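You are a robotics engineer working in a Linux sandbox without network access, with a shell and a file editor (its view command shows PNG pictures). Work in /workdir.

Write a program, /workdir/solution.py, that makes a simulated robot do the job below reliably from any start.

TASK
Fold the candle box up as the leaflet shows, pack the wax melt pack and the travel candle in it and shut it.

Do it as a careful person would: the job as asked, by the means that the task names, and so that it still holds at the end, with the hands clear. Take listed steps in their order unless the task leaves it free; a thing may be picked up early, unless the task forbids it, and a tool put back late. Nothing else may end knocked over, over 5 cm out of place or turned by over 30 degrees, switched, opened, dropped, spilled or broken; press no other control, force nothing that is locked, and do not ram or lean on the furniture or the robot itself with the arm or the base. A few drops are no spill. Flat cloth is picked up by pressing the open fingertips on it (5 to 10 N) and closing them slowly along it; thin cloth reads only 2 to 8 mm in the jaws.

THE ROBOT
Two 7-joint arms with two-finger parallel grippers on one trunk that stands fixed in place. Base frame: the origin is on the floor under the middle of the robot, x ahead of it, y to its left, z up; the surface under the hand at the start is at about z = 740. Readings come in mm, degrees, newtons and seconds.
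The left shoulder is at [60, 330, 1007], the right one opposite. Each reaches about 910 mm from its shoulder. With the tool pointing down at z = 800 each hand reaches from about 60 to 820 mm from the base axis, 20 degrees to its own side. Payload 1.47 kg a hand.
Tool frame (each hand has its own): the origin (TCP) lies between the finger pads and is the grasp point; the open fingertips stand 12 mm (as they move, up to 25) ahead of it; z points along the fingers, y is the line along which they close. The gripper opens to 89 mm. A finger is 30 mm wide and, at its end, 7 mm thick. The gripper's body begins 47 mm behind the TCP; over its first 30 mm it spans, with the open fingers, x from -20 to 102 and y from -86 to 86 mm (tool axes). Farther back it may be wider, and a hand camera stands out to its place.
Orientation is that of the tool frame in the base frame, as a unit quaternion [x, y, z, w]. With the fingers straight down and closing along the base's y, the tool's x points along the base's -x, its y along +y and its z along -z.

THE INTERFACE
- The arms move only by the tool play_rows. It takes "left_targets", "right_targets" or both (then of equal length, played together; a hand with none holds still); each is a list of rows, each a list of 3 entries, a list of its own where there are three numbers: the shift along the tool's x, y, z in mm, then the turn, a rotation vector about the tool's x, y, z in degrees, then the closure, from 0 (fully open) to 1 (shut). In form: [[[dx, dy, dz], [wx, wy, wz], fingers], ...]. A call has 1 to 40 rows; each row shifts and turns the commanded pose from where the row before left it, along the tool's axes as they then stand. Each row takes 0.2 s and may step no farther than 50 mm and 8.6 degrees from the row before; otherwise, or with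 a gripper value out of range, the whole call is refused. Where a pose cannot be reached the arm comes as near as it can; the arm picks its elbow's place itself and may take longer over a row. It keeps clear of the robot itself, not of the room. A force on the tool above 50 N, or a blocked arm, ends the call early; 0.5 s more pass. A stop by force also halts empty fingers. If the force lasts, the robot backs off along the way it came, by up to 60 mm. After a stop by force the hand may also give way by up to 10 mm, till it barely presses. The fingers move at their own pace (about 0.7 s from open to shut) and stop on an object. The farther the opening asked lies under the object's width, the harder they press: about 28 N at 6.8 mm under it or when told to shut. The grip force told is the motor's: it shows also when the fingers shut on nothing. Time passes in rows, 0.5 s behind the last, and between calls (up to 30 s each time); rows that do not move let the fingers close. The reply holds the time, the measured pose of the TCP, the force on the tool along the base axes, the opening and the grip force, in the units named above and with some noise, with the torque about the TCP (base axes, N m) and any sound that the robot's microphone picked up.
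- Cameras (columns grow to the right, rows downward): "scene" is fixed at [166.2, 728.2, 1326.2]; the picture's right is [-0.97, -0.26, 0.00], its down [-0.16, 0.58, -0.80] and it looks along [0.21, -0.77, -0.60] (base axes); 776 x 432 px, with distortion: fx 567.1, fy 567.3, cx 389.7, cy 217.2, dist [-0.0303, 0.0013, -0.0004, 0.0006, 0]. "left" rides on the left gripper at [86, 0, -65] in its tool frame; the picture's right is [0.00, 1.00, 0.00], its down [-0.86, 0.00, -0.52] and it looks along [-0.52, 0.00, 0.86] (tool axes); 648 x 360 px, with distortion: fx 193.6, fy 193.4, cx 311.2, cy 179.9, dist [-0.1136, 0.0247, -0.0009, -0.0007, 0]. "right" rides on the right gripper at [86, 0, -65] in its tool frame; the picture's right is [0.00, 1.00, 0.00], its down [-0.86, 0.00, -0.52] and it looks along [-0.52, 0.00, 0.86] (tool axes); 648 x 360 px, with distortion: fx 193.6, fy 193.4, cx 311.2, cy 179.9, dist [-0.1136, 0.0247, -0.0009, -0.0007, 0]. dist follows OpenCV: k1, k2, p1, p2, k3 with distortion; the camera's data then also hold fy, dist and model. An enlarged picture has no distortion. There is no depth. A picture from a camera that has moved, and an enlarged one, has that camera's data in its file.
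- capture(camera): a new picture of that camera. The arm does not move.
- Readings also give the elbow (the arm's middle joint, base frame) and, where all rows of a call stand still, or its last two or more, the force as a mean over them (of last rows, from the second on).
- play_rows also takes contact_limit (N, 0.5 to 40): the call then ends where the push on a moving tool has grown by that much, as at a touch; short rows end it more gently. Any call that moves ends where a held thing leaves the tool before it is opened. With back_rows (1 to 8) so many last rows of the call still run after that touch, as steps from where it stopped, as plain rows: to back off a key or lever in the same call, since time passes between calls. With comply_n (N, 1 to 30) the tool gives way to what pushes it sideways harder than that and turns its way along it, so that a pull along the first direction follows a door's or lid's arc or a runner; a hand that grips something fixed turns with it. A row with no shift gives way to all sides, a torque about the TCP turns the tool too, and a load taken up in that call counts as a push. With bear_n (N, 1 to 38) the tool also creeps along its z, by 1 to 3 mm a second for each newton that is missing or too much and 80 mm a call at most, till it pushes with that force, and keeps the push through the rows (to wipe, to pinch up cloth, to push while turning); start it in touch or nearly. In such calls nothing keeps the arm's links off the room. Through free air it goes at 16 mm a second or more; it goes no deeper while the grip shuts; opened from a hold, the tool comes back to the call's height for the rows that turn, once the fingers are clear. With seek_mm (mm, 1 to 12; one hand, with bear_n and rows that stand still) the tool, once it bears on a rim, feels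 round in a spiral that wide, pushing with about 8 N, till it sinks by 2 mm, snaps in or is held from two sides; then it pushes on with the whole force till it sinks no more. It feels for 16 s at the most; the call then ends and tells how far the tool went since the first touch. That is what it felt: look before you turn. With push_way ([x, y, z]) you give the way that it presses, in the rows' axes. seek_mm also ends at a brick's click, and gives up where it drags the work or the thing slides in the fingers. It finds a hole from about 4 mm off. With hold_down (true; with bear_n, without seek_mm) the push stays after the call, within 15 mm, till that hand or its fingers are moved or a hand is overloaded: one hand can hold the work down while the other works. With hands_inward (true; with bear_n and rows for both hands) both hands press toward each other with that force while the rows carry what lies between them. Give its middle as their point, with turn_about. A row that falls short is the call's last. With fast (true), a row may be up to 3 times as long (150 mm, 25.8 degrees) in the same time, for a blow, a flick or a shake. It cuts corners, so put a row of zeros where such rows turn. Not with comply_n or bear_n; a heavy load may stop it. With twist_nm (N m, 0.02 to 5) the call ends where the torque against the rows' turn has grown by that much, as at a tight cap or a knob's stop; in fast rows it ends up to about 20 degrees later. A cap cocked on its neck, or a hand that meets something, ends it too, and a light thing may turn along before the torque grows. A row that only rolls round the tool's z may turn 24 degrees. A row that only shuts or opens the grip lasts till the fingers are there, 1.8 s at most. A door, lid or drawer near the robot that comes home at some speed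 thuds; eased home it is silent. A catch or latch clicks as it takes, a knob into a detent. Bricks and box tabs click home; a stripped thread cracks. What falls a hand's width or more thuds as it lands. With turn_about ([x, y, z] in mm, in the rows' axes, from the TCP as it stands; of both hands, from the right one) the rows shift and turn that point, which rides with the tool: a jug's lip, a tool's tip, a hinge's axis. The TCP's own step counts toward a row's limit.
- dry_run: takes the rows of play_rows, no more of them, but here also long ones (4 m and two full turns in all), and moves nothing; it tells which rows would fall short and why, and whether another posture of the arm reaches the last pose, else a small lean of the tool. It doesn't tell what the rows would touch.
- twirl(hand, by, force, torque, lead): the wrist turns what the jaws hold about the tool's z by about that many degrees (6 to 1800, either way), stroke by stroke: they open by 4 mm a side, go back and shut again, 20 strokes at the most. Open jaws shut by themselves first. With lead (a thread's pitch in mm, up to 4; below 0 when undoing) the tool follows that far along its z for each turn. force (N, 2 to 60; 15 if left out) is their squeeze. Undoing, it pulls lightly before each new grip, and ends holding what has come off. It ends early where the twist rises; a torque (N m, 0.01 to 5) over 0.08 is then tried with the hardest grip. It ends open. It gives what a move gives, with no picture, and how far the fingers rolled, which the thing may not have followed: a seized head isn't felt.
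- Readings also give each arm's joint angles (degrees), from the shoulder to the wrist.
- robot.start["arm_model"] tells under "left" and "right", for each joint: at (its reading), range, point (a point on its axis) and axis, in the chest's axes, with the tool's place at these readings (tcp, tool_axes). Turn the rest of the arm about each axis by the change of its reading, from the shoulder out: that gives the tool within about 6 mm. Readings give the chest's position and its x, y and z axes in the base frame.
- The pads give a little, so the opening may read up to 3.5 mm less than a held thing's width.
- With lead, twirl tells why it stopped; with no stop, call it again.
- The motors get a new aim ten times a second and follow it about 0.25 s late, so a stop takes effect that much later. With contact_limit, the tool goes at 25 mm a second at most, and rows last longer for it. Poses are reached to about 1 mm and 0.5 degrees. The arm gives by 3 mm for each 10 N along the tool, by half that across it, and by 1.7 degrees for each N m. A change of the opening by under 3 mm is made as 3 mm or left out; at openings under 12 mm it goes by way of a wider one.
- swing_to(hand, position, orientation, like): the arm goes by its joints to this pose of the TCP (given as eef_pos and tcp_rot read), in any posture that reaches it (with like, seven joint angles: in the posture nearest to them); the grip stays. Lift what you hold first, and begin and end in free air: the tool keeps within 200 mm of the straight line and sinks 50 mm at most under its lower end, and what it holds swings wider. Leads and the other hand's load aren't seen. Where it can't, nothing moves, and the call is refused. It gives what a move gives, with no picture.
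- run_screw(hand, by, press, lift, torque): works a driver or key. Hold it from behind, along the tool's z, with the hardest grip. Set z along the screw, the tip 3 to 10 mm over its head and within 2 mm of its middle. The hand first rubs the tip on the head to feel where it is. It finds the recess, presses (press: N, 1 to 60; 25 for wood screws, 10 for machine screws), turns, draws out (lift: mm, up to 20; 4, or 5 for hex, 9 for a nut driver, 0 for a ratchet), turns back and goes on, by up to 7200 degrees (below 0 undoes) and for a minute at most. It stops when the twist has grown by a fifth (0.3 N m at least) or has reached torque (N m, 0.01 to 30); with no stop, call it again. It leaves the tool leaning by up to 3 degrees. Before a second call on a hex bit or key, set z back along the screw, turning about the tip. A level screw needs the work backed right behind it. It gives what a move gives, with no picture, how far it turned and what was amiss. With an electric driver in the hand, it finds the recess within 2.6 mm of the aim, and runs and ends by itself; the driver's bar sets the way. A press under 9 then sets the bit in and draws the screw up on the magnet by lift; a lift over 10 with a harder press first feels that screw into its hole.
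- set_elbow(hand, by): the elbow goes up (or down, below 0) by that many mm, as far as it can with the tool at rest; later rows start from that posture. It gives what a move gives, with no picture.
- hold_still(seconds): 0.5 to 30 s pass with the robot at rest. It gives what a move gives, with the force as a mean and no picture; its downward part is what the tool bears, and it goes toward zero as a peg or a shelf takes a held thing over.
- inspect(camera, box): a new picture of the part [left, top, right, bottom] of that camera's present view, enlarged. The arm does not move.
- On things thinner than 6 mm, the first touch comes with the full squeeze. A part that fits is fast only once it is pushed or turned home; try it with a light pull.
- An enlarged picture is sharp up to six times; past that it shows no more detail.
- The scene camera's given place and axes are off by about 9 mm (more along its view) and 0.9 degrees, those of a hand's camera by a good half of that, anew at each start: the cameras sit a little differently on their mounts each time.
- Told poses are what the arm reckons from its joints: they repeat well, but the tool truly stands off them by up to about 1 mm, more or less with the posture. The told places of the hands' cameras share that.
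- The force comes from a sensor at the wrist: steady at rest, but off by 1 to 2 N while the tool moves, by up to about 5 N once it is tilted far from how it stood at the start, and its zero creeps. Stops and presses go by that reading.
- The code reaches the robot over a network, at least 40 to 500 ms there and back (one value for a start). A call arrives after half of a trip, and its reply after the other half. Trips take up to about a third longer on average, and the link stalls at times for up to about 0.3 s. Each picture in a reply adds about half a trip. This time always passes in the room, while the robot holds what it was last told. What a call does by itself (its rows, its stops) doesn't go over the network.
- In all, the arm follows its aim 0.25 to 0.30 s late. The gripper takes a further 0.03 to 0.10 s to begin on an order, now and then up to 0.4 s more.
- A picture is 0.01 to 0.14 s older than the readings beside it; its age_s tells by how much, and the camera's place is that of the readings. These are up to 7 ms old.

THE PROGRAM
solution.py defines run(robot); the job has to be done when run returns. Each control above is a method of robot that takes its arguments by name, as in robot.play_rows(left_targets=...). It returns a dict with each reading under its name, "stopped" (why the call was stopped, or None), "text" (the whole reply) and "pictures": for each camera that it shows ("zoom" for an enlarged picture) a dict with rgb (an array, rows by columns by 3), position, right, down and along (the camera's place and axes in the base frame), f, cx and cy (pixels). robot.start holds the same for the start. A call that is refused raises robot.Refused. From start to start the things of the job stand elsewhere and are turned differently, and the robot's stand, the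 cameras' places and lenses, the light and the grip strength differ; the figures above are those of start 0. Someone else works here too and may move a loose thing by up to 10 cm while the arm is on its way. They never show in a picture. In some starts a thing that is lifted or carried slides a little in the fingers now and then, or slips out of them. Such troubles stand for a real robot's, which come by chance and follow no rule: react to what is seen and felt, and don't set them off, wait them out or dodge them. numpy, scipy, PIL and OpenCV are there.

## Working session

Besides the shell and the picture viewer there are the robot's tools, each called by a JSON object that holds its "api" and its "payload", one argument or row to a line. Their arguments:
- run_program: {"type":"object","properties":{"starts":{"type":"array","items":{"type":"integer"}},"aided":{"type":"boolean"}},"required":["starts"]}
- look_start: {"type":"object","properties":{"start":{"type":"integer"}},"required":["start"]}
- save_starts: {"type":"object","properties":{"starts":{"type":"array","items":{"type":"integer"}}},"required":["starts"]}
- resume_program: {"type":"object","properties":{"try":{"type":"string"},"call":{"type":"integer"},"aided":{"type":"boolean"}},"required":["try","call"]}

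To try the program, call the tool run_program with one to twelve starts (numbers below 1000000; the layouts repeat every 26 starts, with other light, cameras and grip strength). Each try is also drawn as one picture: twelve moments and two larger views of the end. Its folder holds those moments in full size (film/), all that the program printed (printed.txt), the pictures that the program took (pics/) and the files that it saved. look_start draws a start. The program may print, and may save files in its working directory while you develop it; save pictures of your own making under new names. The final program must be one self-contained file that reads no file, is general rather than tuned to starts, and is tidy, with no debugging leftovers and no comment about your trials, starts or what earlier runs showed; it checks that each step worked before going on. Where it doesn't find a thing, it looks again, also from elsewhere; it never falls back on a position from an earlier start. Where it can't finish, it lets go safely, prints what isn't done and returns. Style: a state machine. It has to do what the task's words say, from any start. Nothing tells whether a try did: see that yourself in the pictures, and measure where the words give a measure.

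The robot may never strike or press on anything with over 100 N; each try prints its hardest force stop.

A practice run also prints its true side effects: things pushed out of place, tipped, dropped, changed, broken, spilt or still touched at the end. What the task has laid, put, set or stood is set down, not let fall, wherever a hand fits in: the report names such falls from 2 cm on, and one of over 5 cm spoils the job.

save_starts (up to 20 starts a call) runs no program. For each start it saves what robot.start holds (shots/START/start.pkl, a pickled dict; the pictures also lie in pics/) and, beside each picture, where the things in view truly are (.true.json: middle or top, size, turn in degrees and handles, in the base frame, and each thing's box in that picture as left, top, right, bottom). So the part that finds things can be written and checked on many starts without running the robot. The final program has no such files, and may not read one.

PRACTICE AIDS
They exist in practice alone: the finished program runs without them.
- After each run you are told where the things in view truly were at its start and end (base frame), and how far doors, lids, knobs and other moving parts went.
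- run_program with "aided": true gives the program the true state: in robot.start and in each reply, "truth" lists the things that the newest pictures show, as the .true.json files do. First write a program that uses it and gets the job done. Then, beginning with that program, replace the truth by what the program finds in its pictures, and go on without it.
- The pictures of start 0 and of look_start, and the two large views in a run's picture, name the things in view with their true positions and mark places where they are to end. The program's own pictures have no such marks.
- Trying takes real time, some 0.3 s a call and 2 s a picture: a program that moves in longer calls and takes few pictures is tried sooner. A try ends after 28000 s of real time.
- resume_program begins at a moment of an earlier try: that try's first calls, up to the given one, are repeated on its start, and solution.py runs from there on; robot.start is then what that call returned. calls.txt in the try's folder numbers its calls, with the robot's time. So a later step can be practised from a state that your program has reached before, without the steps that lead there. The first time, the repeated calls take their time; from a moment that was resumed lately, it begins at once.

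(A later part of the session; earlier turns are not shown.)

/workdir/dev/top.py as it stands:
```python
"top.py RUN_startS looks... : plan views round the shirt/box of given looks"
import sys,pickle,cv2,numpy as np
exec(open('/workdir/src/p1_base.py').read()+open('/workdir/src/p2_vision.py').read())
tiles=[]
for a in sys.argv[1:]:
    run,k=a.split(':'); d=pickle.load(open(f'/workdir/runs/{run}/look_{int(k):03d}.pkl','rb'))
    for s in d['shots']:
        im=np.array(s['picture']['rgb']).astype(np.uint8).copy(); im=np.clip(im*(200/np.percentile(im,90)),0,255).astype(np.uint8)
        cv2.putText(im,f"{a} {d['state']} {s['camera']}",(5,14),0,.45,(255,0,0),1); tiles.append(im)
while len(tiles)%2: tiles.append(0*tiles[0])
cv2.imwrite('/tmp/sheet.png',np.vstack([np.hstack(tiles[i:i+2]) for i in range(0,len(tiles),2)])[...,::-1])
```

{"api": "run_program", "payload": {
  "starts": [2,5,25,15],
  "aided": true
}}

```text
start 2: the program ran to its end; ended at 55 s after 35 calls; force stops 0; side effects: none; picture: runs/060_start2/film.png
truly, at the start (base frame, mm): candle box middle [404.0, 38.0, 742.0], turned 15.0 degrees; wax melt pack middle [552.0, -231.0, 752.0], turned 91.0 degrees; candle box inside top [404.0, 40.0, 743.0], turned 15.0 degrees; travel candle middle [553.0, 74.0, 754.0], turned -53.0 degrees; candle box right lid wing middle [437.0, 218.0, 743.0], turned to -0.0 degrees (shut 90.0, open 0.0); candle box right back ear middle [468.0, 141.0, 742.0], turned to -0.0 degrees (shut 90.0, open 0.0); candle box lid middle [362.0, 195.0, 743.0], turned to 0.2 degrees (shut 90.0, open 0.0); candle box back wall middle [382.0, 119.0, 742.0], turned to 0.4 degrees (shut 90.0, open 0.0); yellow t-shirt middle [390.0, 336.0, 768.0], its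 own corners (two of the hem, then the upper outer ends) [[327.0, 354.0, 742.0], [356.0, 267.0, 741.0], [386.0, 240.0, 741.0], [346.0, 418.0, 741.0]], the middle of its top edge [490.0, 315.0, 742.0], 21% lying open; candle box right side middle [490.0, 61.0, 742.0], turned to -0.0 degrees (shut 90.0, open 0.0); candle box lid flap middle [343.0, 266.0, 744.0], turned to -0.0 degrees (shut 90.0, open 0.0); candle box left front ear middle [341.0, -67.0, 742.0], turned to 0.1 degrees (shut 90.0, open 0.0); candle box inner wall middle [438.0, -87.0, 742.0], turned to 0.0 degrees (shut 90.0, open 0.0); candle box wall top middle [432.0, -65.0, 742.0], turned to 0.0 degrees (shut 90.0, open 0.0); candle box front wall middle [426.0, -43.0, 742.0], turned to 0.1 degrees (shut 90.0, open 0.0); candle box left lid wing middle [285.0, 177.0, 743.0], turned to -0.0 degrees (shut 90.0, open 0.0)
truly, at the end (base frame, mm): candle box middle [411.0, 46.0, 742.0], turned 17.0 degrees; wax melt pack middle [552.0, -231.0, 752.0], turned 91.0 degrees; candle box inside top [410.0, 48.0, 743.0], turned 17.0 degrees; travel candle middle [553.0, 74.0, 754.0], turned -53.0 degrees; candle box back wall middle [386.0, 126.0, 742.0], turned to 0.0 degrees (shut 90.0, open 0.0); candle box right back ear middle [471.0, 151.0, 742.0], turned to 0.1 degrees (shut 90.0, open 0.0); candle box lid middle [363.0, 201.0, 745.0], turned to 3.2 degrees (shut 90.0, open 0.0); candle box right lid wing middle [437.0, 227.0, 745.0], turned to -0.0 degrees (shut 90.0, open 0.0); candle box right side middle [495.0, 72.0, 742.0], turned to 0.1 degrees (shut 90.0, open 0.0); yellow t-shirt middle [384.0, 371.0, 767.0], its own corners (two of the hem, then the upper outer ends) [[322.0, 393.0, 742.0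], [354.0, 328.0, 768.0], [372.0, 270.0, 741.0], [357.0, 451.0, 741.0]], the middle of its top edge [478.0, 313.0, 742.0], 20% lying open; candle box left back ear middle [302.0, 99.0, 742.0], turned to 0.0 degrees (shut 90.0, open 0.0); candle box left lid wing middle [287.0, 180.0, 745.0], turned to -0.0 degrees (shut 90.0, open 0.0); candle box lid flap middle [341.0, 272.0, 749.0], turned to -1.3 degrees (shut 90.0, open 0.0); candle box left side middle [326.0, 20.0, 742.0], turned to 0.0 degrees (shut 90.0, open 0.0); candle box front wall middle [435.0, -34.0, 742.0], turned to 0.1 degrees (shut 90.0, open 0.0); candle box right front ear middle [520.0, -9.0, 742.0], turned to 0.1 degrees (shut 90.0, open 0.0)
truly, parts that move: candle box right lid wing turns from 90 (shut) to 0 (open) degrees: -0 at the start, -0 to -0 on the way, -0 at the end; candle box right back ear turns from 90 (shut) to 0 (open) degrees: -0 at the start, -0 to 0.1 on the way, 0.1 at the end; candle box lid turns from 90 (shut) to 0 (open) degrees: 0.2 at the start, 0.2 to 15.5 on the way, 3.2 at the end; candle box back wall turns from 90 (shut) to 0 (open) degrees: 0.4 at the start, -0.1 to 0.4 on the way, 0 at the end; candle box right side turns from 90 (shut) to 0 (open) degrees: -0 at the start, -0 to 0.1 on the way, 0.1 at the end; candle box lid flap turns from 90 (shut) to 0 (open) degrees: -0 at the start, -1.5 to -0 on the way, -1.3 at the end; candle box left front ear turns from 90 (shut) to 0 (open) degrees: 0.1 at the start, 0.1 to 0.1 on the way, 0.1 at the end; candle box inner wall turns from 90 (shut) to 0 (open) degrees: 0 at the start, 0 to 0 on the way, 0 at the end
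Not done: free blank and the steps after it.

start 5: the program ran to its end; ended at 59 s after 35 calls; force stops 0; side effects: none; picture: runs/060_start5/film.png
truly, at the start (base frame, mm): candle box middle [420.0, 140.0, 742.0], turned -152.0 degrees; wax melt pack middle [593.0, -189.0, 752.0], turned -172.0 degrees; candle box inside top [421.0, 138.0, 744.0], turned -152.0 degrees; travel candle middle [591.0, 170.0, 754.0], turned -70.0 degrees; candle box right lid wing middle [429.0, -43.0, 742.0], turned to 0.0 degrees (shut 90.0, open 0.0); towel middle [419.0, -311.0, 759.0], its own corners [[326.0, -314.0, 741.0], [409.0, -355.0, 741.0], [543.0, -332.0, 741.0], [490.0, -306.0, 772.0]], 20% lying open; candle box lid flap middle [532.0, -68.0, 742.0], turned to -0.0 degrees (shut 90.0, open 0.0); candle box front wall middle [380.0, 213.0, 743.0], turned to 0.2 degrees (shut 90.0, open 0.0); candle box wall top middle [369.0, 233.0, 743.0], turned to 0.0 degrees (shut 90.0, open 0.0); candle box inner wall middle [358.0, 253.0, 743.0], turned to 0.0 degrees (shut 90.0, open 0.0); candle box left front ear middle [457.0, 256.0, 743.0], turned to -0.0 degrees (shut 90.0, open 0.0); candle box left side middle [498.0, 182.0, 742.0], turned to -0.0 degrees (shut 90.0, open 0.0); candle box lid middle [497.0, -3.0, 742.0], turned to 0.2 degrees (shut 90.0, open 0.0); yellow t-shirt middle [390.0, 386.0, 768.0], its own corners (two of the hem, then the upper outer ends) [[327.0, 404.0, 742.0], [356.0, 317.0, 742.0], [386.0, 291.0, 741.0], [346.0, 468.0, 741.0]], the middle of its top edge [490.0, 365.0, 742.0], 20% lying open; candle box right front ear middle [302.0, 172.0, 743.0], turned to -0.0 degrees (shut 90.0, open 0.0); candle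 box right back ear middle [382.0, 25.0, 742.0], turned to 0.3 degrees (shut 90.0, open 0.0)
truly, at the end (base frame, mm): candle box middle [423.0, 142.0, 742.0], turned -151.0 degrees; wax melt pack middle [593.0, -189.0, 752.0], turned -172.0 degrees; candle box inside top [423.0, 140.0, 743.0], turned -151.0 degrees; travel candle middle [591.0, 170.0, 754.0], turned -70.0 degrees; candle box left side middle [500.0, 185.0, 742.0], turned to 0.0 degrees (shut 90.0, open 0.0); candle box front wall middle [382.0, 216.0, 742.0], turned to 1.0 degrees (shut 90.0, open 0.0); candle box left front ear middle [459.0, 259.0, 742.0], turned to 0.0 degrees (shut 90.0, open 0.0); candle box wall top middle [371.0, 236.0, 742.0], turned to 0.5 degrees (shut 90.0, open 0.0); candle box inner wall middle [361.0, 255.0, 743.0], turned to 0.3 degrees (shut 90.0, open 0.0); yellow t-shirt middle [370.0, 414.0, 765.0], its own corners (two of the hem, then the upper outer ends) [[317.0, 444.0, 742.0], [319.0, 357.0, 752.0], [343.0, 320.0, 751.0], [349.0, 493.0, 741.0]], the middle of its top edge [466.0, 353.0, 743.0], 21% lying open; candle box back wall middle [463.0, 68.0, 741.0], turned to -0.0 degrees (shut 90.0, open 0.0); candle box left back ear middle [540.0, 112.0, 742.0], turned to 0.3 degrees (shut 90.0, open 0.0); candle box right side middle [345.0, 99.0, 742.0], turned to 0.0 degrees (shut 90.0, open 0.0); candle box right front ear middle [304.0, 174.0, 742.0], turned to 0.0 degrees (shut 90.0, open 0.0); candle box right back ear middle [385.0, 27.0, 742.0], turned to 0.3 degrees (shut 90.0, open 0.0); candle box lid middle [500.0, 0.0, 742.0], turned to 0.0 degrees (shut 90.0, open 0.0)
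truly, parts that move: candle box right lid wing turns from 90 (shut) to 0 (open) degrees: 0 at the start, 0 to 0 on the way, 0 at the end; candle box lid flap turns from 90 (shut) to 0 (open) degrees: -0 at the start, -0 to -0 on the way, -0 at the end; candle box front wall turns from 90 (shut) to 0 (open) degrees: 0.2 at the start, 0.2 to 1.6 on the way, 1 at the end; candle box wall top turns from 90 (shut) to 0 (open) degrees: 0 at the start, 0 to 1.2 on the way, 0.5 at the end; candle box inner wall turns from 90 (shut) to 0 (open) degrees: 0 at the start, 0 to 0.9 on the way, 0.3 at the end; candle box left front ear turns from 90 (shut) to 0 (open) degrees: -0 at the start, -0 to -0 on the way, 0 at the end; candle box left side turns from 90 (shut) to 0 (open) degrees: -0 at the start, -0 to -0 on the way, 0 at the end; candle box lid turns from 90 (shut) to 0 (open) degrees: 0.2 at the start, 0 to 0.2 on the way, 0 at the end
The box is folded, packed and shut.

start 25: the program ran to its end; ended at 57 s after 35 calls; force stops 0; side effects: none; picture: runs/060_start25/film.png
truly, at the start (base frame, mm): candle box middle [381.0, 40.0, 742.0], turned 19.0 degrees; wax melt pack middle [552.0, -136.0, 752.0], turned -45.0 degrees; candle box inside top [381.0, 42.0, 743.0], turned 19.0 degrees; travel candle middle [567.0, 142.0, 754.0], turned -103.0 degrees; yellow t-shirt middle [390.0, 336.0, 768.0], its own corners (two of the hem, then the upper outer ends) [[327.0, 354.0, 742.0], [356.0, 266.0, 742.0], [385.0, 240.0, 741.0], [346.0, 418.0, 741.0]], the middle of its top edge [490.0, 315.0, 742.0], 20% lying open; candle box right lid wing middle [401.0, 222.0, 743.0], turned to 0.0 degrees (shut 90.0, open 0.0); candle box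 right back ear middle [437.0, 148.0, 742.0], turned to -0.0 degrees (shut 90.0, open 0.0); candle box inner wall middle [424.0, -82.0, 742.0], turned to 0.0 degrees (shut 90.0, open 0.0); candle box wall top middle [416.0, -60.0, 742.0], turned to 0.0 degrees (shut 90.0, open 0.0); candle box lid middle [328.0, 193.0, 743.0], turned to 0.2 degrees (shut 90.0, open 0.0); towel middle [419.0, -361.0, 759.0], its own corners [[326.0, -364.0, 741.0], [409.0, -405.0, 741.0], [543.0, -382.0, 741.0], [490.0, -356.0, 772.0]], 20% lying open; candle box front wall middle [409.0, -39.0, 742.0], turned to 0.0 degrees (shut 90.0, open 0.0); candle box lid flap middle [303.0, 263.0, 744.0], turned to -0.0 degrees (shut 90.0, open 0.0); candle box left front ear middle [326.0, -69.0, 742.0], turned to 0.1 degrees (shut 90.0, open 0.0); candle box back wall middle [354.0, 119.0, 742.0], turned to 0.4 degrees (shut 90.0, open 0.0); candle box right side middle [465.0, 69.0, 742.0], turned to -0.0 degrees (shut 90.0, open 0.0)
truly, at the end (base frame, mm): candle box middle [382.0, 55.0, 742.0], turned 21.0 degrees; wax melt pack middle [552.0, -136.0, 752.0], turned -45.0 degrees; candle box inside top [382.0, 57.0, 743.0], turned 21.0 degrees; travel candle middle [567.0, 142.0, 754.0], turned -103.0 degrees; candle box back wall middle [352.0, 133.0, 741.0], turned to -0.0 degrees (shut 90.0, open 0.0); candle box right back ear middle [435.0, 164.0, 742.0], turned to 1.1 degrees (shut 90.0, open 0.0); candle box lid middle [324.0, 206.0, 746.0], turned to 4.8 degrees (shut 90.0, open 0.0); candle box right lid wing middle [397.0, 237.0, 747.0], turned to 0.7 degrees (shut 90.0, open 0.0); candle box right side middle [465.0, 87.0, 742.0], turned to 0.5 degrees (shut 90.0, open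 0.0); yellow t-shirt middle [382.0, 358.0, 766.0], its own corners (two of the hem, then the upper outer ends) [[303.0, 349.0, 742.0], [354.0, 281.0, 748.0], [378.0, 254.0, 741.0], [356.0, 437.0, 741.0]], the middle of its top edge [482.0, 309.0, 743.0], 20% lying open; candle box left back ear middle [270.0, 101.0, 742.0], turned to 0.9 degrees (shut 90.0, open 0.0); candle box left lid wing middle [250.0, 180.0, 747.0], turned to 0.0 degrees (shut 90.0, open 0.0); candle box lid flap middle [298.0, 275.0, 752.0], turned to -1.2 degrees (shut 90.0, open 0.0); candle box left side middle [299.0, 23.0, 742.0], turned to 0.1 degrees (shut 90.0, open 0.0); candle box front wall middle [412.0, -23.0, 742.0], turned to -0.0 degrees (shut 90.0, open 0.0); candle box right front ear middle [495.0, 7.0, 742.0], turned to -0.0 degrees (shut 90.0, open 0.0)
truly, parts that move: candle box right lid wing turns from 90 (shut) to 0 (open) degrees: 0 at the start, 0 to 0.7 on the way, 0.7 at the end; candle box right back ear turns from 90 (shut) to 0 (open) degrees: -0 at the start, -0 to 1.1 on the way, 1.1 at the end; candle box inner wall turns from 90 (shut) to 0 (open) degrees: 0 at the start, 0 to 0 on the way, 0 at the end; candle box wall top turns from 90 (shut) to 0 (open) degrees: 0 at the start, 0 to 0 on the way, 0 at the end; candle box lid turns from 90 (shut) to 0 (open) degrees: 0.2 at the start, 0.2 to 19.7 on the way, 4.8 at the end; candle box front wall turns from 90 (shut) to 0 (open) degrees: 0 at the start, -0.1 to 0 on the way, -0 at the end; candle box lid flap turns from 90 (shut) to 0 (open) degrees: -0 at the start, -4 to -0 on the way, -1.2 at the end; candle box left front ear turns from 90 (shut) to 0 (open) degrees: 0.1 at the start, 0.1 to 0.1 on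 the way, 0.1 at the end
Not done: free blank and the steps after it.

start 15: the program ran to its end; ended at 58 s after 31 calls; force stops 1, the hardest at 50 N; side effects: none; picture: runs/060_start15/film.png
truly, at the start (base frame, mm): candle box middle [452.0, 96.0, 742.0], turned 164.0 degrees; wax melt pack middle [588.0, -181.0, 752.0], turned -165.0 degrees; candle box inside top [451.0, 95.0, 744.0], turned 164.0 degrees; travel candle middle [629.0, 148.0, 754.0], turned -57.0 degrees; candle box lid flap middle [387.0, -131.0, 742.0], turned to 0.0 degrees (shut 90.0, open 0.0); candle box left lid wing middle [482.0, -84.0, 742.0], turned to 0.0 degrees (shut 90.0, open 0.0); candle box lid middle [407.0, -59.0, 742.0], turned to 0.2 degrees (shut 90.0, open 0.0); candle box right lid wing middle [331.0, -40.0, 742.0], turned to -0.0 degrees (shut 90.0, open 0.0); candle box left back ear middle [514.0, -8.0, 742.0], turned to 0.2 degrees (shut 90.0, open 0.0); candle box back wall middle [429.0, 16.0, 742.0], turned to 0.2 degrees (shut 90.0, open 0.0); yellow t-shirt middle [440.0, 336.0, 768.0], its own corners (two of the hem, then the upper outer ends) [[377.0, 354.0, 742.0], [406.0, 267.0, 742.0], [436.0, 240.0, 741.0], [396.0, 418.0, 741.0]], the middle of its top edge [540.0, 315.0, 742.0], 21% lying open; candle box right back ear middle [344.0, 41.0, 742.0], turned to 0.0 degrees (shut 90.0, open 0.0); towel middle [469.0, -361.0, 759.0], its own corners [[375.0, -364.0, 741.0], [459.0, -405.0, 741.0], [593.0, -382.0, 741.0], [540.0, -356.0, 772.0]], 20% lying open; candle box inner wall middle [488.0, 221.0, 743.0], turned to 0.0 degrees (shut 90.0, open 0.0); candle box wall top middle [481.0, 199.0, 743.0], turned to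 0.0 degrees (shut 90.0, open 0.0); candle box left side middle [537.0, 72.0, 742.0], turned to -0.0 degrees (shut 90.0, open 0.0)
truly, at the end (base frame, mm): candle box middle [460.0, 112.0, 742.0], turned 163.0 degrees; wax melt pack middle [588.0, -181.0, 752.0], turned -165.0 degrees; candle box inside top [459.0, 111.0, 743.0], turned 163.0 degrees; travel candle middle [629.0, 148.0, 754.0], turned -57.0 degrees; yellow t-shirt middle [444.0, 356.0, 766.0], its own corners (two of the hem, then the upper outer ends) [[378.0, 369.0, 742.0], [425.0, 291.0, 741.0], [433.0, 267.0, 741.0], [394.0, 427.0, 741.0]], the middle of its top edge [544.0, 320.0, 742.0], 20% lying open; candle box right side middle [375.0, 137.0, 742.0], turned to 0.1 degrees (shut 90.0, open 0.0); candle box inner wall middle [497.0, 236.0, 744.0], turned to 0.2 degrees (shut 90.0, open 0.0); candle box wall top middle [490.0, 214.0, 743.0], turned to 0.7 degrees (shut 90.0, open 0.0); candle box right front ear middle [399.0, 219.0, 742.0], turned to 0.0 degrees (shut 90.0, open 0.0); candle box front wall middle [484.0, 192.0, 742.0], turned to 1.5 degrees (shut 90.0, open 0.0); candle box right back ear middle [352.0, 58.0, 742.0], turned to 0.3 degrees (shut 90.0, open 0.0); candle box back wall middle [436.0, 32.0, 741.0], turned to -0.0 degrees (shut 90.0, open 0.0); candle box left side middle [545.0, 87.0, 742.0], turned to 0.0 degrees (shut 90.0, open 0.0); candle box left front ear middle [569.0, 168.0, 742.0], turned to 0.0 degrees (shut 90.0, open 0.0); candle box left back ear middle [521.0, 7.0, 742.0], turned to 0.2 degrees (shut 90.0, open 0.0); candle box right lid wing middle [337.0, -23.0, 741.0], turned to 0.0 degrees (shut 90.0, open 0.0)
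truly, parts that move: candle box lid flap turns from 90 (shut) to 0 (open) degrees: 0 at the start, 0 to 0 on the way, 0 at the end; candle box left lid wing turns from 90 (shut) to 0 (open) degrees: 0 at the start, 0 to 0 on the way, 0 at the end; candle box lid turns from 90 (shut) to 0 (open) degrees: 0.2 at the start, 0 to 0.2 on the way, -0 at the end; candle box right lid wing turns from 90 (shut) to 0 (open) degrees: -0 at the start, -0 to -0 on the way, 0 at the end; candle box left back ear turns from 90 (shut) to 0 (open) degrees: 0.2 at the start, 0.2 to 0.2 on the way, 0.2 at the end; candle box back wall turns from 90 (shut) to 0 (open) degrees: 0.2 at the start, -0 to 0.2 on the way, -0 at the end; candle box right back ear turns from 90 (shut) to 0 (open) degrees: 0 at the start, 0 to 0.3 on the way, 0.3 at the end; candle box inner wall turns from 90 (shut) to 0 (open) degrees: 0 at the start, -0.1 to 0.9 on the way, 0.2 at the end
free_blank: stopped in row 3 (right hand): the force on the tool passed its limit at 50 N (the readings are from after the stop); the commanded pose is now the measured one.
Not done: free blank and the steps after it.
```

```bash
cd /workdir; for s in 2 5 25 15; do echo "--- $s"; grep -A40 "== free_blank" runs/060_start$s/log.txt | sed -n '1p;7,26p;$p' | cut -c1-170; done; python dev/top.py 060_start2:5 060_start25:5 060_start5:5
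```

```text
--- 2
== free_blank #8 t17 real29 [381.3 252.7 740 ]
#15 t28 L1120 Fbear F[-2.6 1.9 -9.1]@[-34 106 7] box[-1 2 1 0 0] 
#16 t31 L1120 Fbear F[-11.5 7.9 -32.9]@[-36 108 7] box[-3 3 1 0 0] 
 loc4 0.80 [1 2.2 -0.4] 
#19 t32 L1121 K F[-11.5 8 -33.1]@[-33 103 7] box[-2 -2 1 0 0] 
#20 t35 L1122 K F[-11.1 7.6 -32.8]@[-33 103 7] K[-0 -0.6 -3.8]@[-34 212 8] -shirt[391 334 764] box[-2 -2 1 0 0] stopped in row 11 (left hand): the force on the tool chang
#21 t38 L1124 K F[-10.9 7.4 -32.5]@[-34 103 7] K[1.1 0.3 -4.5]@[-34 212 9] w8.7 box[-2 -2 1 0 0] 
#22 t40 L1126 K F[-10.7 7.4 -32.7]@[-34 103 7] K[0.3 1.6 -1.5]@[-33 220 11] w8.7 -shirt[387 337 764] box[-2 -2 1 0 0] 
#23 t41 L1126 K F[-10.5 7.2 -32.3]@[-34 103 7] K[0.4 2.1 -0.5]@[-32 228 12] w8.4 -shirt[387 342 764] box[-2 -2 1 0 0] 
#24 t42 L1126 K F[-8.7 5.5 -31.2]@[-35 104 7] K[0.6 1.2 -0.8]@[-33 236 13] w8.4 -shirt[386 349 765] box[-3 -1 1 0 0] 
#25 t43 L1126 K F[-8.6 5.2 -31 ]@[-35 104 7] K[0.6 1.3 -0.8]@[-32 245 14] w8.4 -shirt[386 355 765] box[-3 -1 1 0 0] 
#26 t44 L1126 K F[-8.6 5.1 -31 ]@[-35 104 7] w8.4 -shirt[386 361 765] box[-3 -1 1 0 0] 
#27 t45 L1126 K F[-8.6 5.1 -31.3]@[-35 104 7] w8.4 -shirt[386 368 765] box[-3 -1 1 0 0] 
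#28 t46 L1128 K F[-8.5 4.9 -31.1]@[-35 104 7] w8.4 box[-3 -1 1 0 0] 
#29 t48 L1128 K F[-8.6 5.1 -31.1]@[-35 104 7] w8.4 LID=4 -shirt[386 371 769] box[-3 -1 1 0 0] 
#30 t49 L1128 K F[-8.1 4.8 -30.8]@[-35 105 7] K[0.7 4.4 1.7]@[-33 276 52] w8.4 LID=11 -shirt[386 373 773] box[-3 -1 0 0 0] 
#31 t50 L1128 K F[-3.9 -2.1 -29.3]@[-36 109 7] K[0.8 11.2 4.6]@[-33 282 62] w8.4 LID=16 FL=-2 box[-7 4 1 2 0] 
#32 t52 L1129 K F[-5.1 -0.5 -31.3]@[-36 109 7] LID=3 -shirt[384 372 767] box[-7 4 1 2 0] 
#33 t55 L1130 F box[-7 2 1 2 0] 
 loc5 0.72 [0.8 -1.6 -0.2] 
end real828 11:19:43 edge 248.0 -34.0 {'LID': 3, 'FL': -2}
end real828 11:19:43 edge 248.0 -34.0 {'LID': 3, 'FL': -2}
--- 5
== free_blank #8 t18 real28 [396 300 740]
#15 t30 L1120 Kbear K[-2 0.3 -8.7]@[-46 -47 8] box[-1 -2 0 0 0] 
#16 t32 L1120 Kbear K[-11.7 -3.5 -31.9]@[-49 -48 8] box[-4 -3 0 0 0] 
 loc4 0.83 [0.8 2.3 0.3] 
#19 t34 L1121 F K[-11.4 -3 -32.4]@[-46 -47 8] box[-1 -2 0 -1 0] 
#20 t37 L1122 F F[-0.7 0.5 -2.9]@[-56 -152 6] K[-10.6 -3 -31.4]@[-46 -47 8] -shirt[391 384 764] box[-1 -2 0 -1 0] stopped in row 11 (left hand): the force on the tool cha
#21 t41 L1124 F F[0.1 1.2 -4.8]@[-56 -154 6] w5.3 K[-10.1 -2.7 -31.1]@[-47 -47 8] -shirt[386 381 763] box[-1 -2 0 0 0] 
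#22 t43 L1126 F F[0.2 -1.5 -0.5]@[-55 -162 9] w4.7 K[-10.3 -2.9 -31 ]@[-47 -47 8] box[-1 -2 0 0 0] 
#23 t44 L1126 F F[0.6 -3.7 0.2]@[-56 -169 10] w4.7 K[-10 -2.6 -31.1]@[-47 -47 8] FW=2 -shirt[383 388 764] box[-1 -2 0 0 0] 
#24 t45 L1126 F w4.7 K[-9.8 -2.4 -31 ]@[-47 -47 8] -shirt[381 394 764] box[-2 -2 0 0 0] 
#25 t46 L1126 F w4.7 K[-9.3 -2.2 -30.8]@[-47 -47 8] -shirt[379 400 764] box[-2 -2 0 0 0] 
#26 t48 L1126 F w4.7 K[-9.3 -2.4 -30.7]@[-47 -47 8] -shirt[377 406 765] box[-2 -2 0 0 0] 
#27 t49 L1126 F w4.7 K[-9.2 -2.4 -30.8]@[-47 -48 8] -shirt[375 412 765] box[-2 -2 0 0 0] 
#28 t50 L1128 F w4.7 K[-9.1 -2.4 -30.9]@[-47 -47 8] box[-2 -3 0 0 0] 
#29 t52 L1128 F w4.7 K[-8.9 -2.2 -30.6]@[-47 -48 8] -shirt[374 416 768] box[-2 -3 0 0 0] 
#30 t53 L1128 F w4.7 K[-8.7 -2.3 -30.3]@[-47 -48 8] box[-2 -3 0 0 0] 
#31 t54 L1128 F w4.7 K[-8.5 -2.2 -30.5]@[-47 -48 8] -shirt[371 420 773] box[-2 -3 0 0 0] 
#32 t57 L1129 F K[-8.4 -2.1 -30.5]@[-48 -48 8] -shirt[370 414 765] box[-2 -3 0 0 0] 
#33 t59 L1130 K box[-2 -2 1 0 0] 
 loc5 0.92 [1 2.8 0.1] 
STOP
end real841 11:19:57 edge 252.0 18.0 {'FW': 2}
--- 25
== free_blank #8 t18 real30 [373.6 263.5 740 ]
#15 t29 L1120 Fbear F[-2.8 1.7 -7.9]@[-45 107 8] 
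#16 t32 L1120 Fbear F[-9.9 5.5 -30.3]@[-47 108 8] 
 loc4 0.68 [0.2 -0.1 0.3] 
#19 t33 L1121 K F[-10.1 5.5 -30.9]@[-46 107 8] 
#20 t36 L1122 K F[-9.6 5.4 -30.6]@[-46 107 8] K[-0.1 -0.5 -3.4]@[-69 211 11] -shirt[390 333 762] stopped in row 11 (left hand): the force on the tool changed by as much a
#21 t40 L1124 K F[-10.7 5.7 -32 ]@[-47 107 8] K[-1.6 -0.7 -5.4]@[-66 213 11] w9.2 
#22 t42 L1126 K F[-9.5 5.3 -31.2]@[-47 107 7] K[-0.7 2.4 -2.2]@[-66 220 14] w8.8 
#23 t43 L1126 K F[-8.5 4.7 -30.8]@[-47 108 7] K[-0.6 5.3 -0.3]@[-66 228 15] w8.8 -shirt[387 338 763] 
#24 t44 L1126 K F[-6.7 2.9 -29.8]@[-48 109 8] K[-0.6 7.4 0.5]@[-67 234 17] w8.3 FL=-2 LID=2 -shirt[386 342 763] box[-2 3 1 -1 0] 
#25 t46 L1126 K F[-5.3 0.8 -30.5]@[-49 110 7] K[-0.2 10 1 ]@[-67 241 18] w8.3 LID=4 -shirt[386 346 763] box[-3 3 1 0 0] 
#26 t47 L1126 K F[-4.4 -0.6 -29.8]@[-49 111 8] K[0.4 11.6 1.2]@[-67 249 20] w8.3 FL=-4 box[-4 4 1 0 0] 
#27 t48 L1126 K F[-2.9 -3.9 -29.9]@[-50 114 8] K[-0.7 15.5 1.8]@[-67 256 21] w8.3 LID=6 -shirt[384 352 763] box[-7 6 1 1 0] 
#28 t49 L1128 K F[-2.1 -5.8 -30 ]@[-50 115 8] K[-1 17.3 2.3]@[-67 260 23] w8.3 box[-8 7 1 1 0] 
#29 t50 L1128 K F[-1.9 -6.8 -30.7]@[-50 116 8] K[-2.3 13.8 4.1]@[-65 266 37] w8.3 LID=11 -shirt[383 357 766] box[-9 8 1 2 0] 
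#30 t52 L1128 K F[-0.7 -9.6 -30.4]@[-51 118 8] K[-1.3 9.6 4.3]@[-65 275 51] w8.0 FL=-2 LID=16 box[-11 20 1 2 0] 
#31 t53 L1128 K F[0.4 -11.5 -29.7]@[-52 120 8] K[-1.5 19.8 8.8]@[-64 280 59] w8.0 LID=20 -shirt[381 361 771] box[-11 23 1 2 0] 
#32 t55 L1129 K F[0.7 -10.4 -30.8]@[-52 120 8] LID=6 -shirt[382 361 766] box[-11 23 1 2 0] 
#33 t56 L1130 F box[-4 12 1 1 0] 
 loc5 0.64 [0.3 -0.8 0.1] 
end real953 11:21:50 edge 252.0 -36.0 {'FL': -2, 'LID': 6}
end real953 11:21:50 edge 252.0 -36.0 {'FL': -2, 'LID': 6}
--- 15
== free_blank #8 t18 real30 [438 250 740]
#15 t32 L1120 Kbear K[-6.6 -12.4 -33 ]@[43 -42 7] box[0 -4 0 0 0] 
 loc4 0.86 [-0.5 2.7 -0.5] 
#18 t34 L1121 F K[-6.6 -11.5 -33 ]@[44 -41 7] box[1 -3 0 0 0] 
#19 t38 L1122 F F[-0 0.1 -3.9]@[56 -144 8] K[-6.3 -10.9 -32.6]@[44 -42 7] box[0 -3 0 0 0] stopped in row 11 (left hand): the force on the tool changed by as much as was a
#20 t41 L1124 F F[-1.2 -0.4 -2.1]@[58 -145 8] w6.1 K[-5.7 -10.6 -32.2]@[44 -42 7] box[0 -3 0 0 0] 
#21 t42 L1126 F w6.1 K[-5.8 -10.3 -31.9]@[44 -42 7] box[0 -3 0 0 0] 
#22 t44 L1126 F F[1.3 -2.9 0.3]@[57 -160 12] w6.1 K[-5.6 -9.8 -31.8]@[44 -42 7] FW=2 -shirt[442 342 765] box[0 -3 0 0 0] 
#23 t45 L1126 F F[1.8 -5.4 0.5]@[56 -167 13] w6.1 K[-3.9 -6.6 -29.7]@[43 -44 8] -shirt[443 347 765] box[0 -6 0 1 0] 
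#24 t46 L1126 F F[1.1 -6.2 0.8]@[57 -175 14] w6.1 K[-3.8 -5.1 -30.5]@[43 -44 8] -shirt[444 353 765] box[-1 -7 0 1 0] 
#25 t48 L1126 F w6.1 K[-0.5 -1.5 -2.5]@[43 -44 8] -shirt[445 357 765] box[-2 -18 0 -1 0] stopped in row 3 (right hand): the force on the tool passed its limit at 50 N (th
FAILED stopped in row 3 (right hand): the force on the tool passed its limit at 50 N (the readings are from after the stop); the commanded pose is now the measured one
#26 t49 L1017 F K[-1 -1.5 -3.2]@[43 -45 8] box[-2 -18 0 -1 0] 
#27 t51 L1018 F K[-0.7 -1.7 -3.2]@[43 -45 8] box[-2 -18 0 -1 0] 
#28 t52 L1019 F K[-1 -1 -3.2]@[43 -45 8] box[-2 -18 0 -1 0] 
#29 t54 L1017 K K[-0.7 -1.1 -3.3]@[43 -45 8] box[-1 -19 0 -1 0] 
#30 t56 L1018 K box[-2 -18 1 -1 0] 
#31 t58 L1019 K box[-2 -18 1 -1 0] 
end real711 11:17:47 edge 300.0 -36.0 {'FW': 2}
end real711 11:17:47 edge 300.0 -36.0 {'FW': 2}
```

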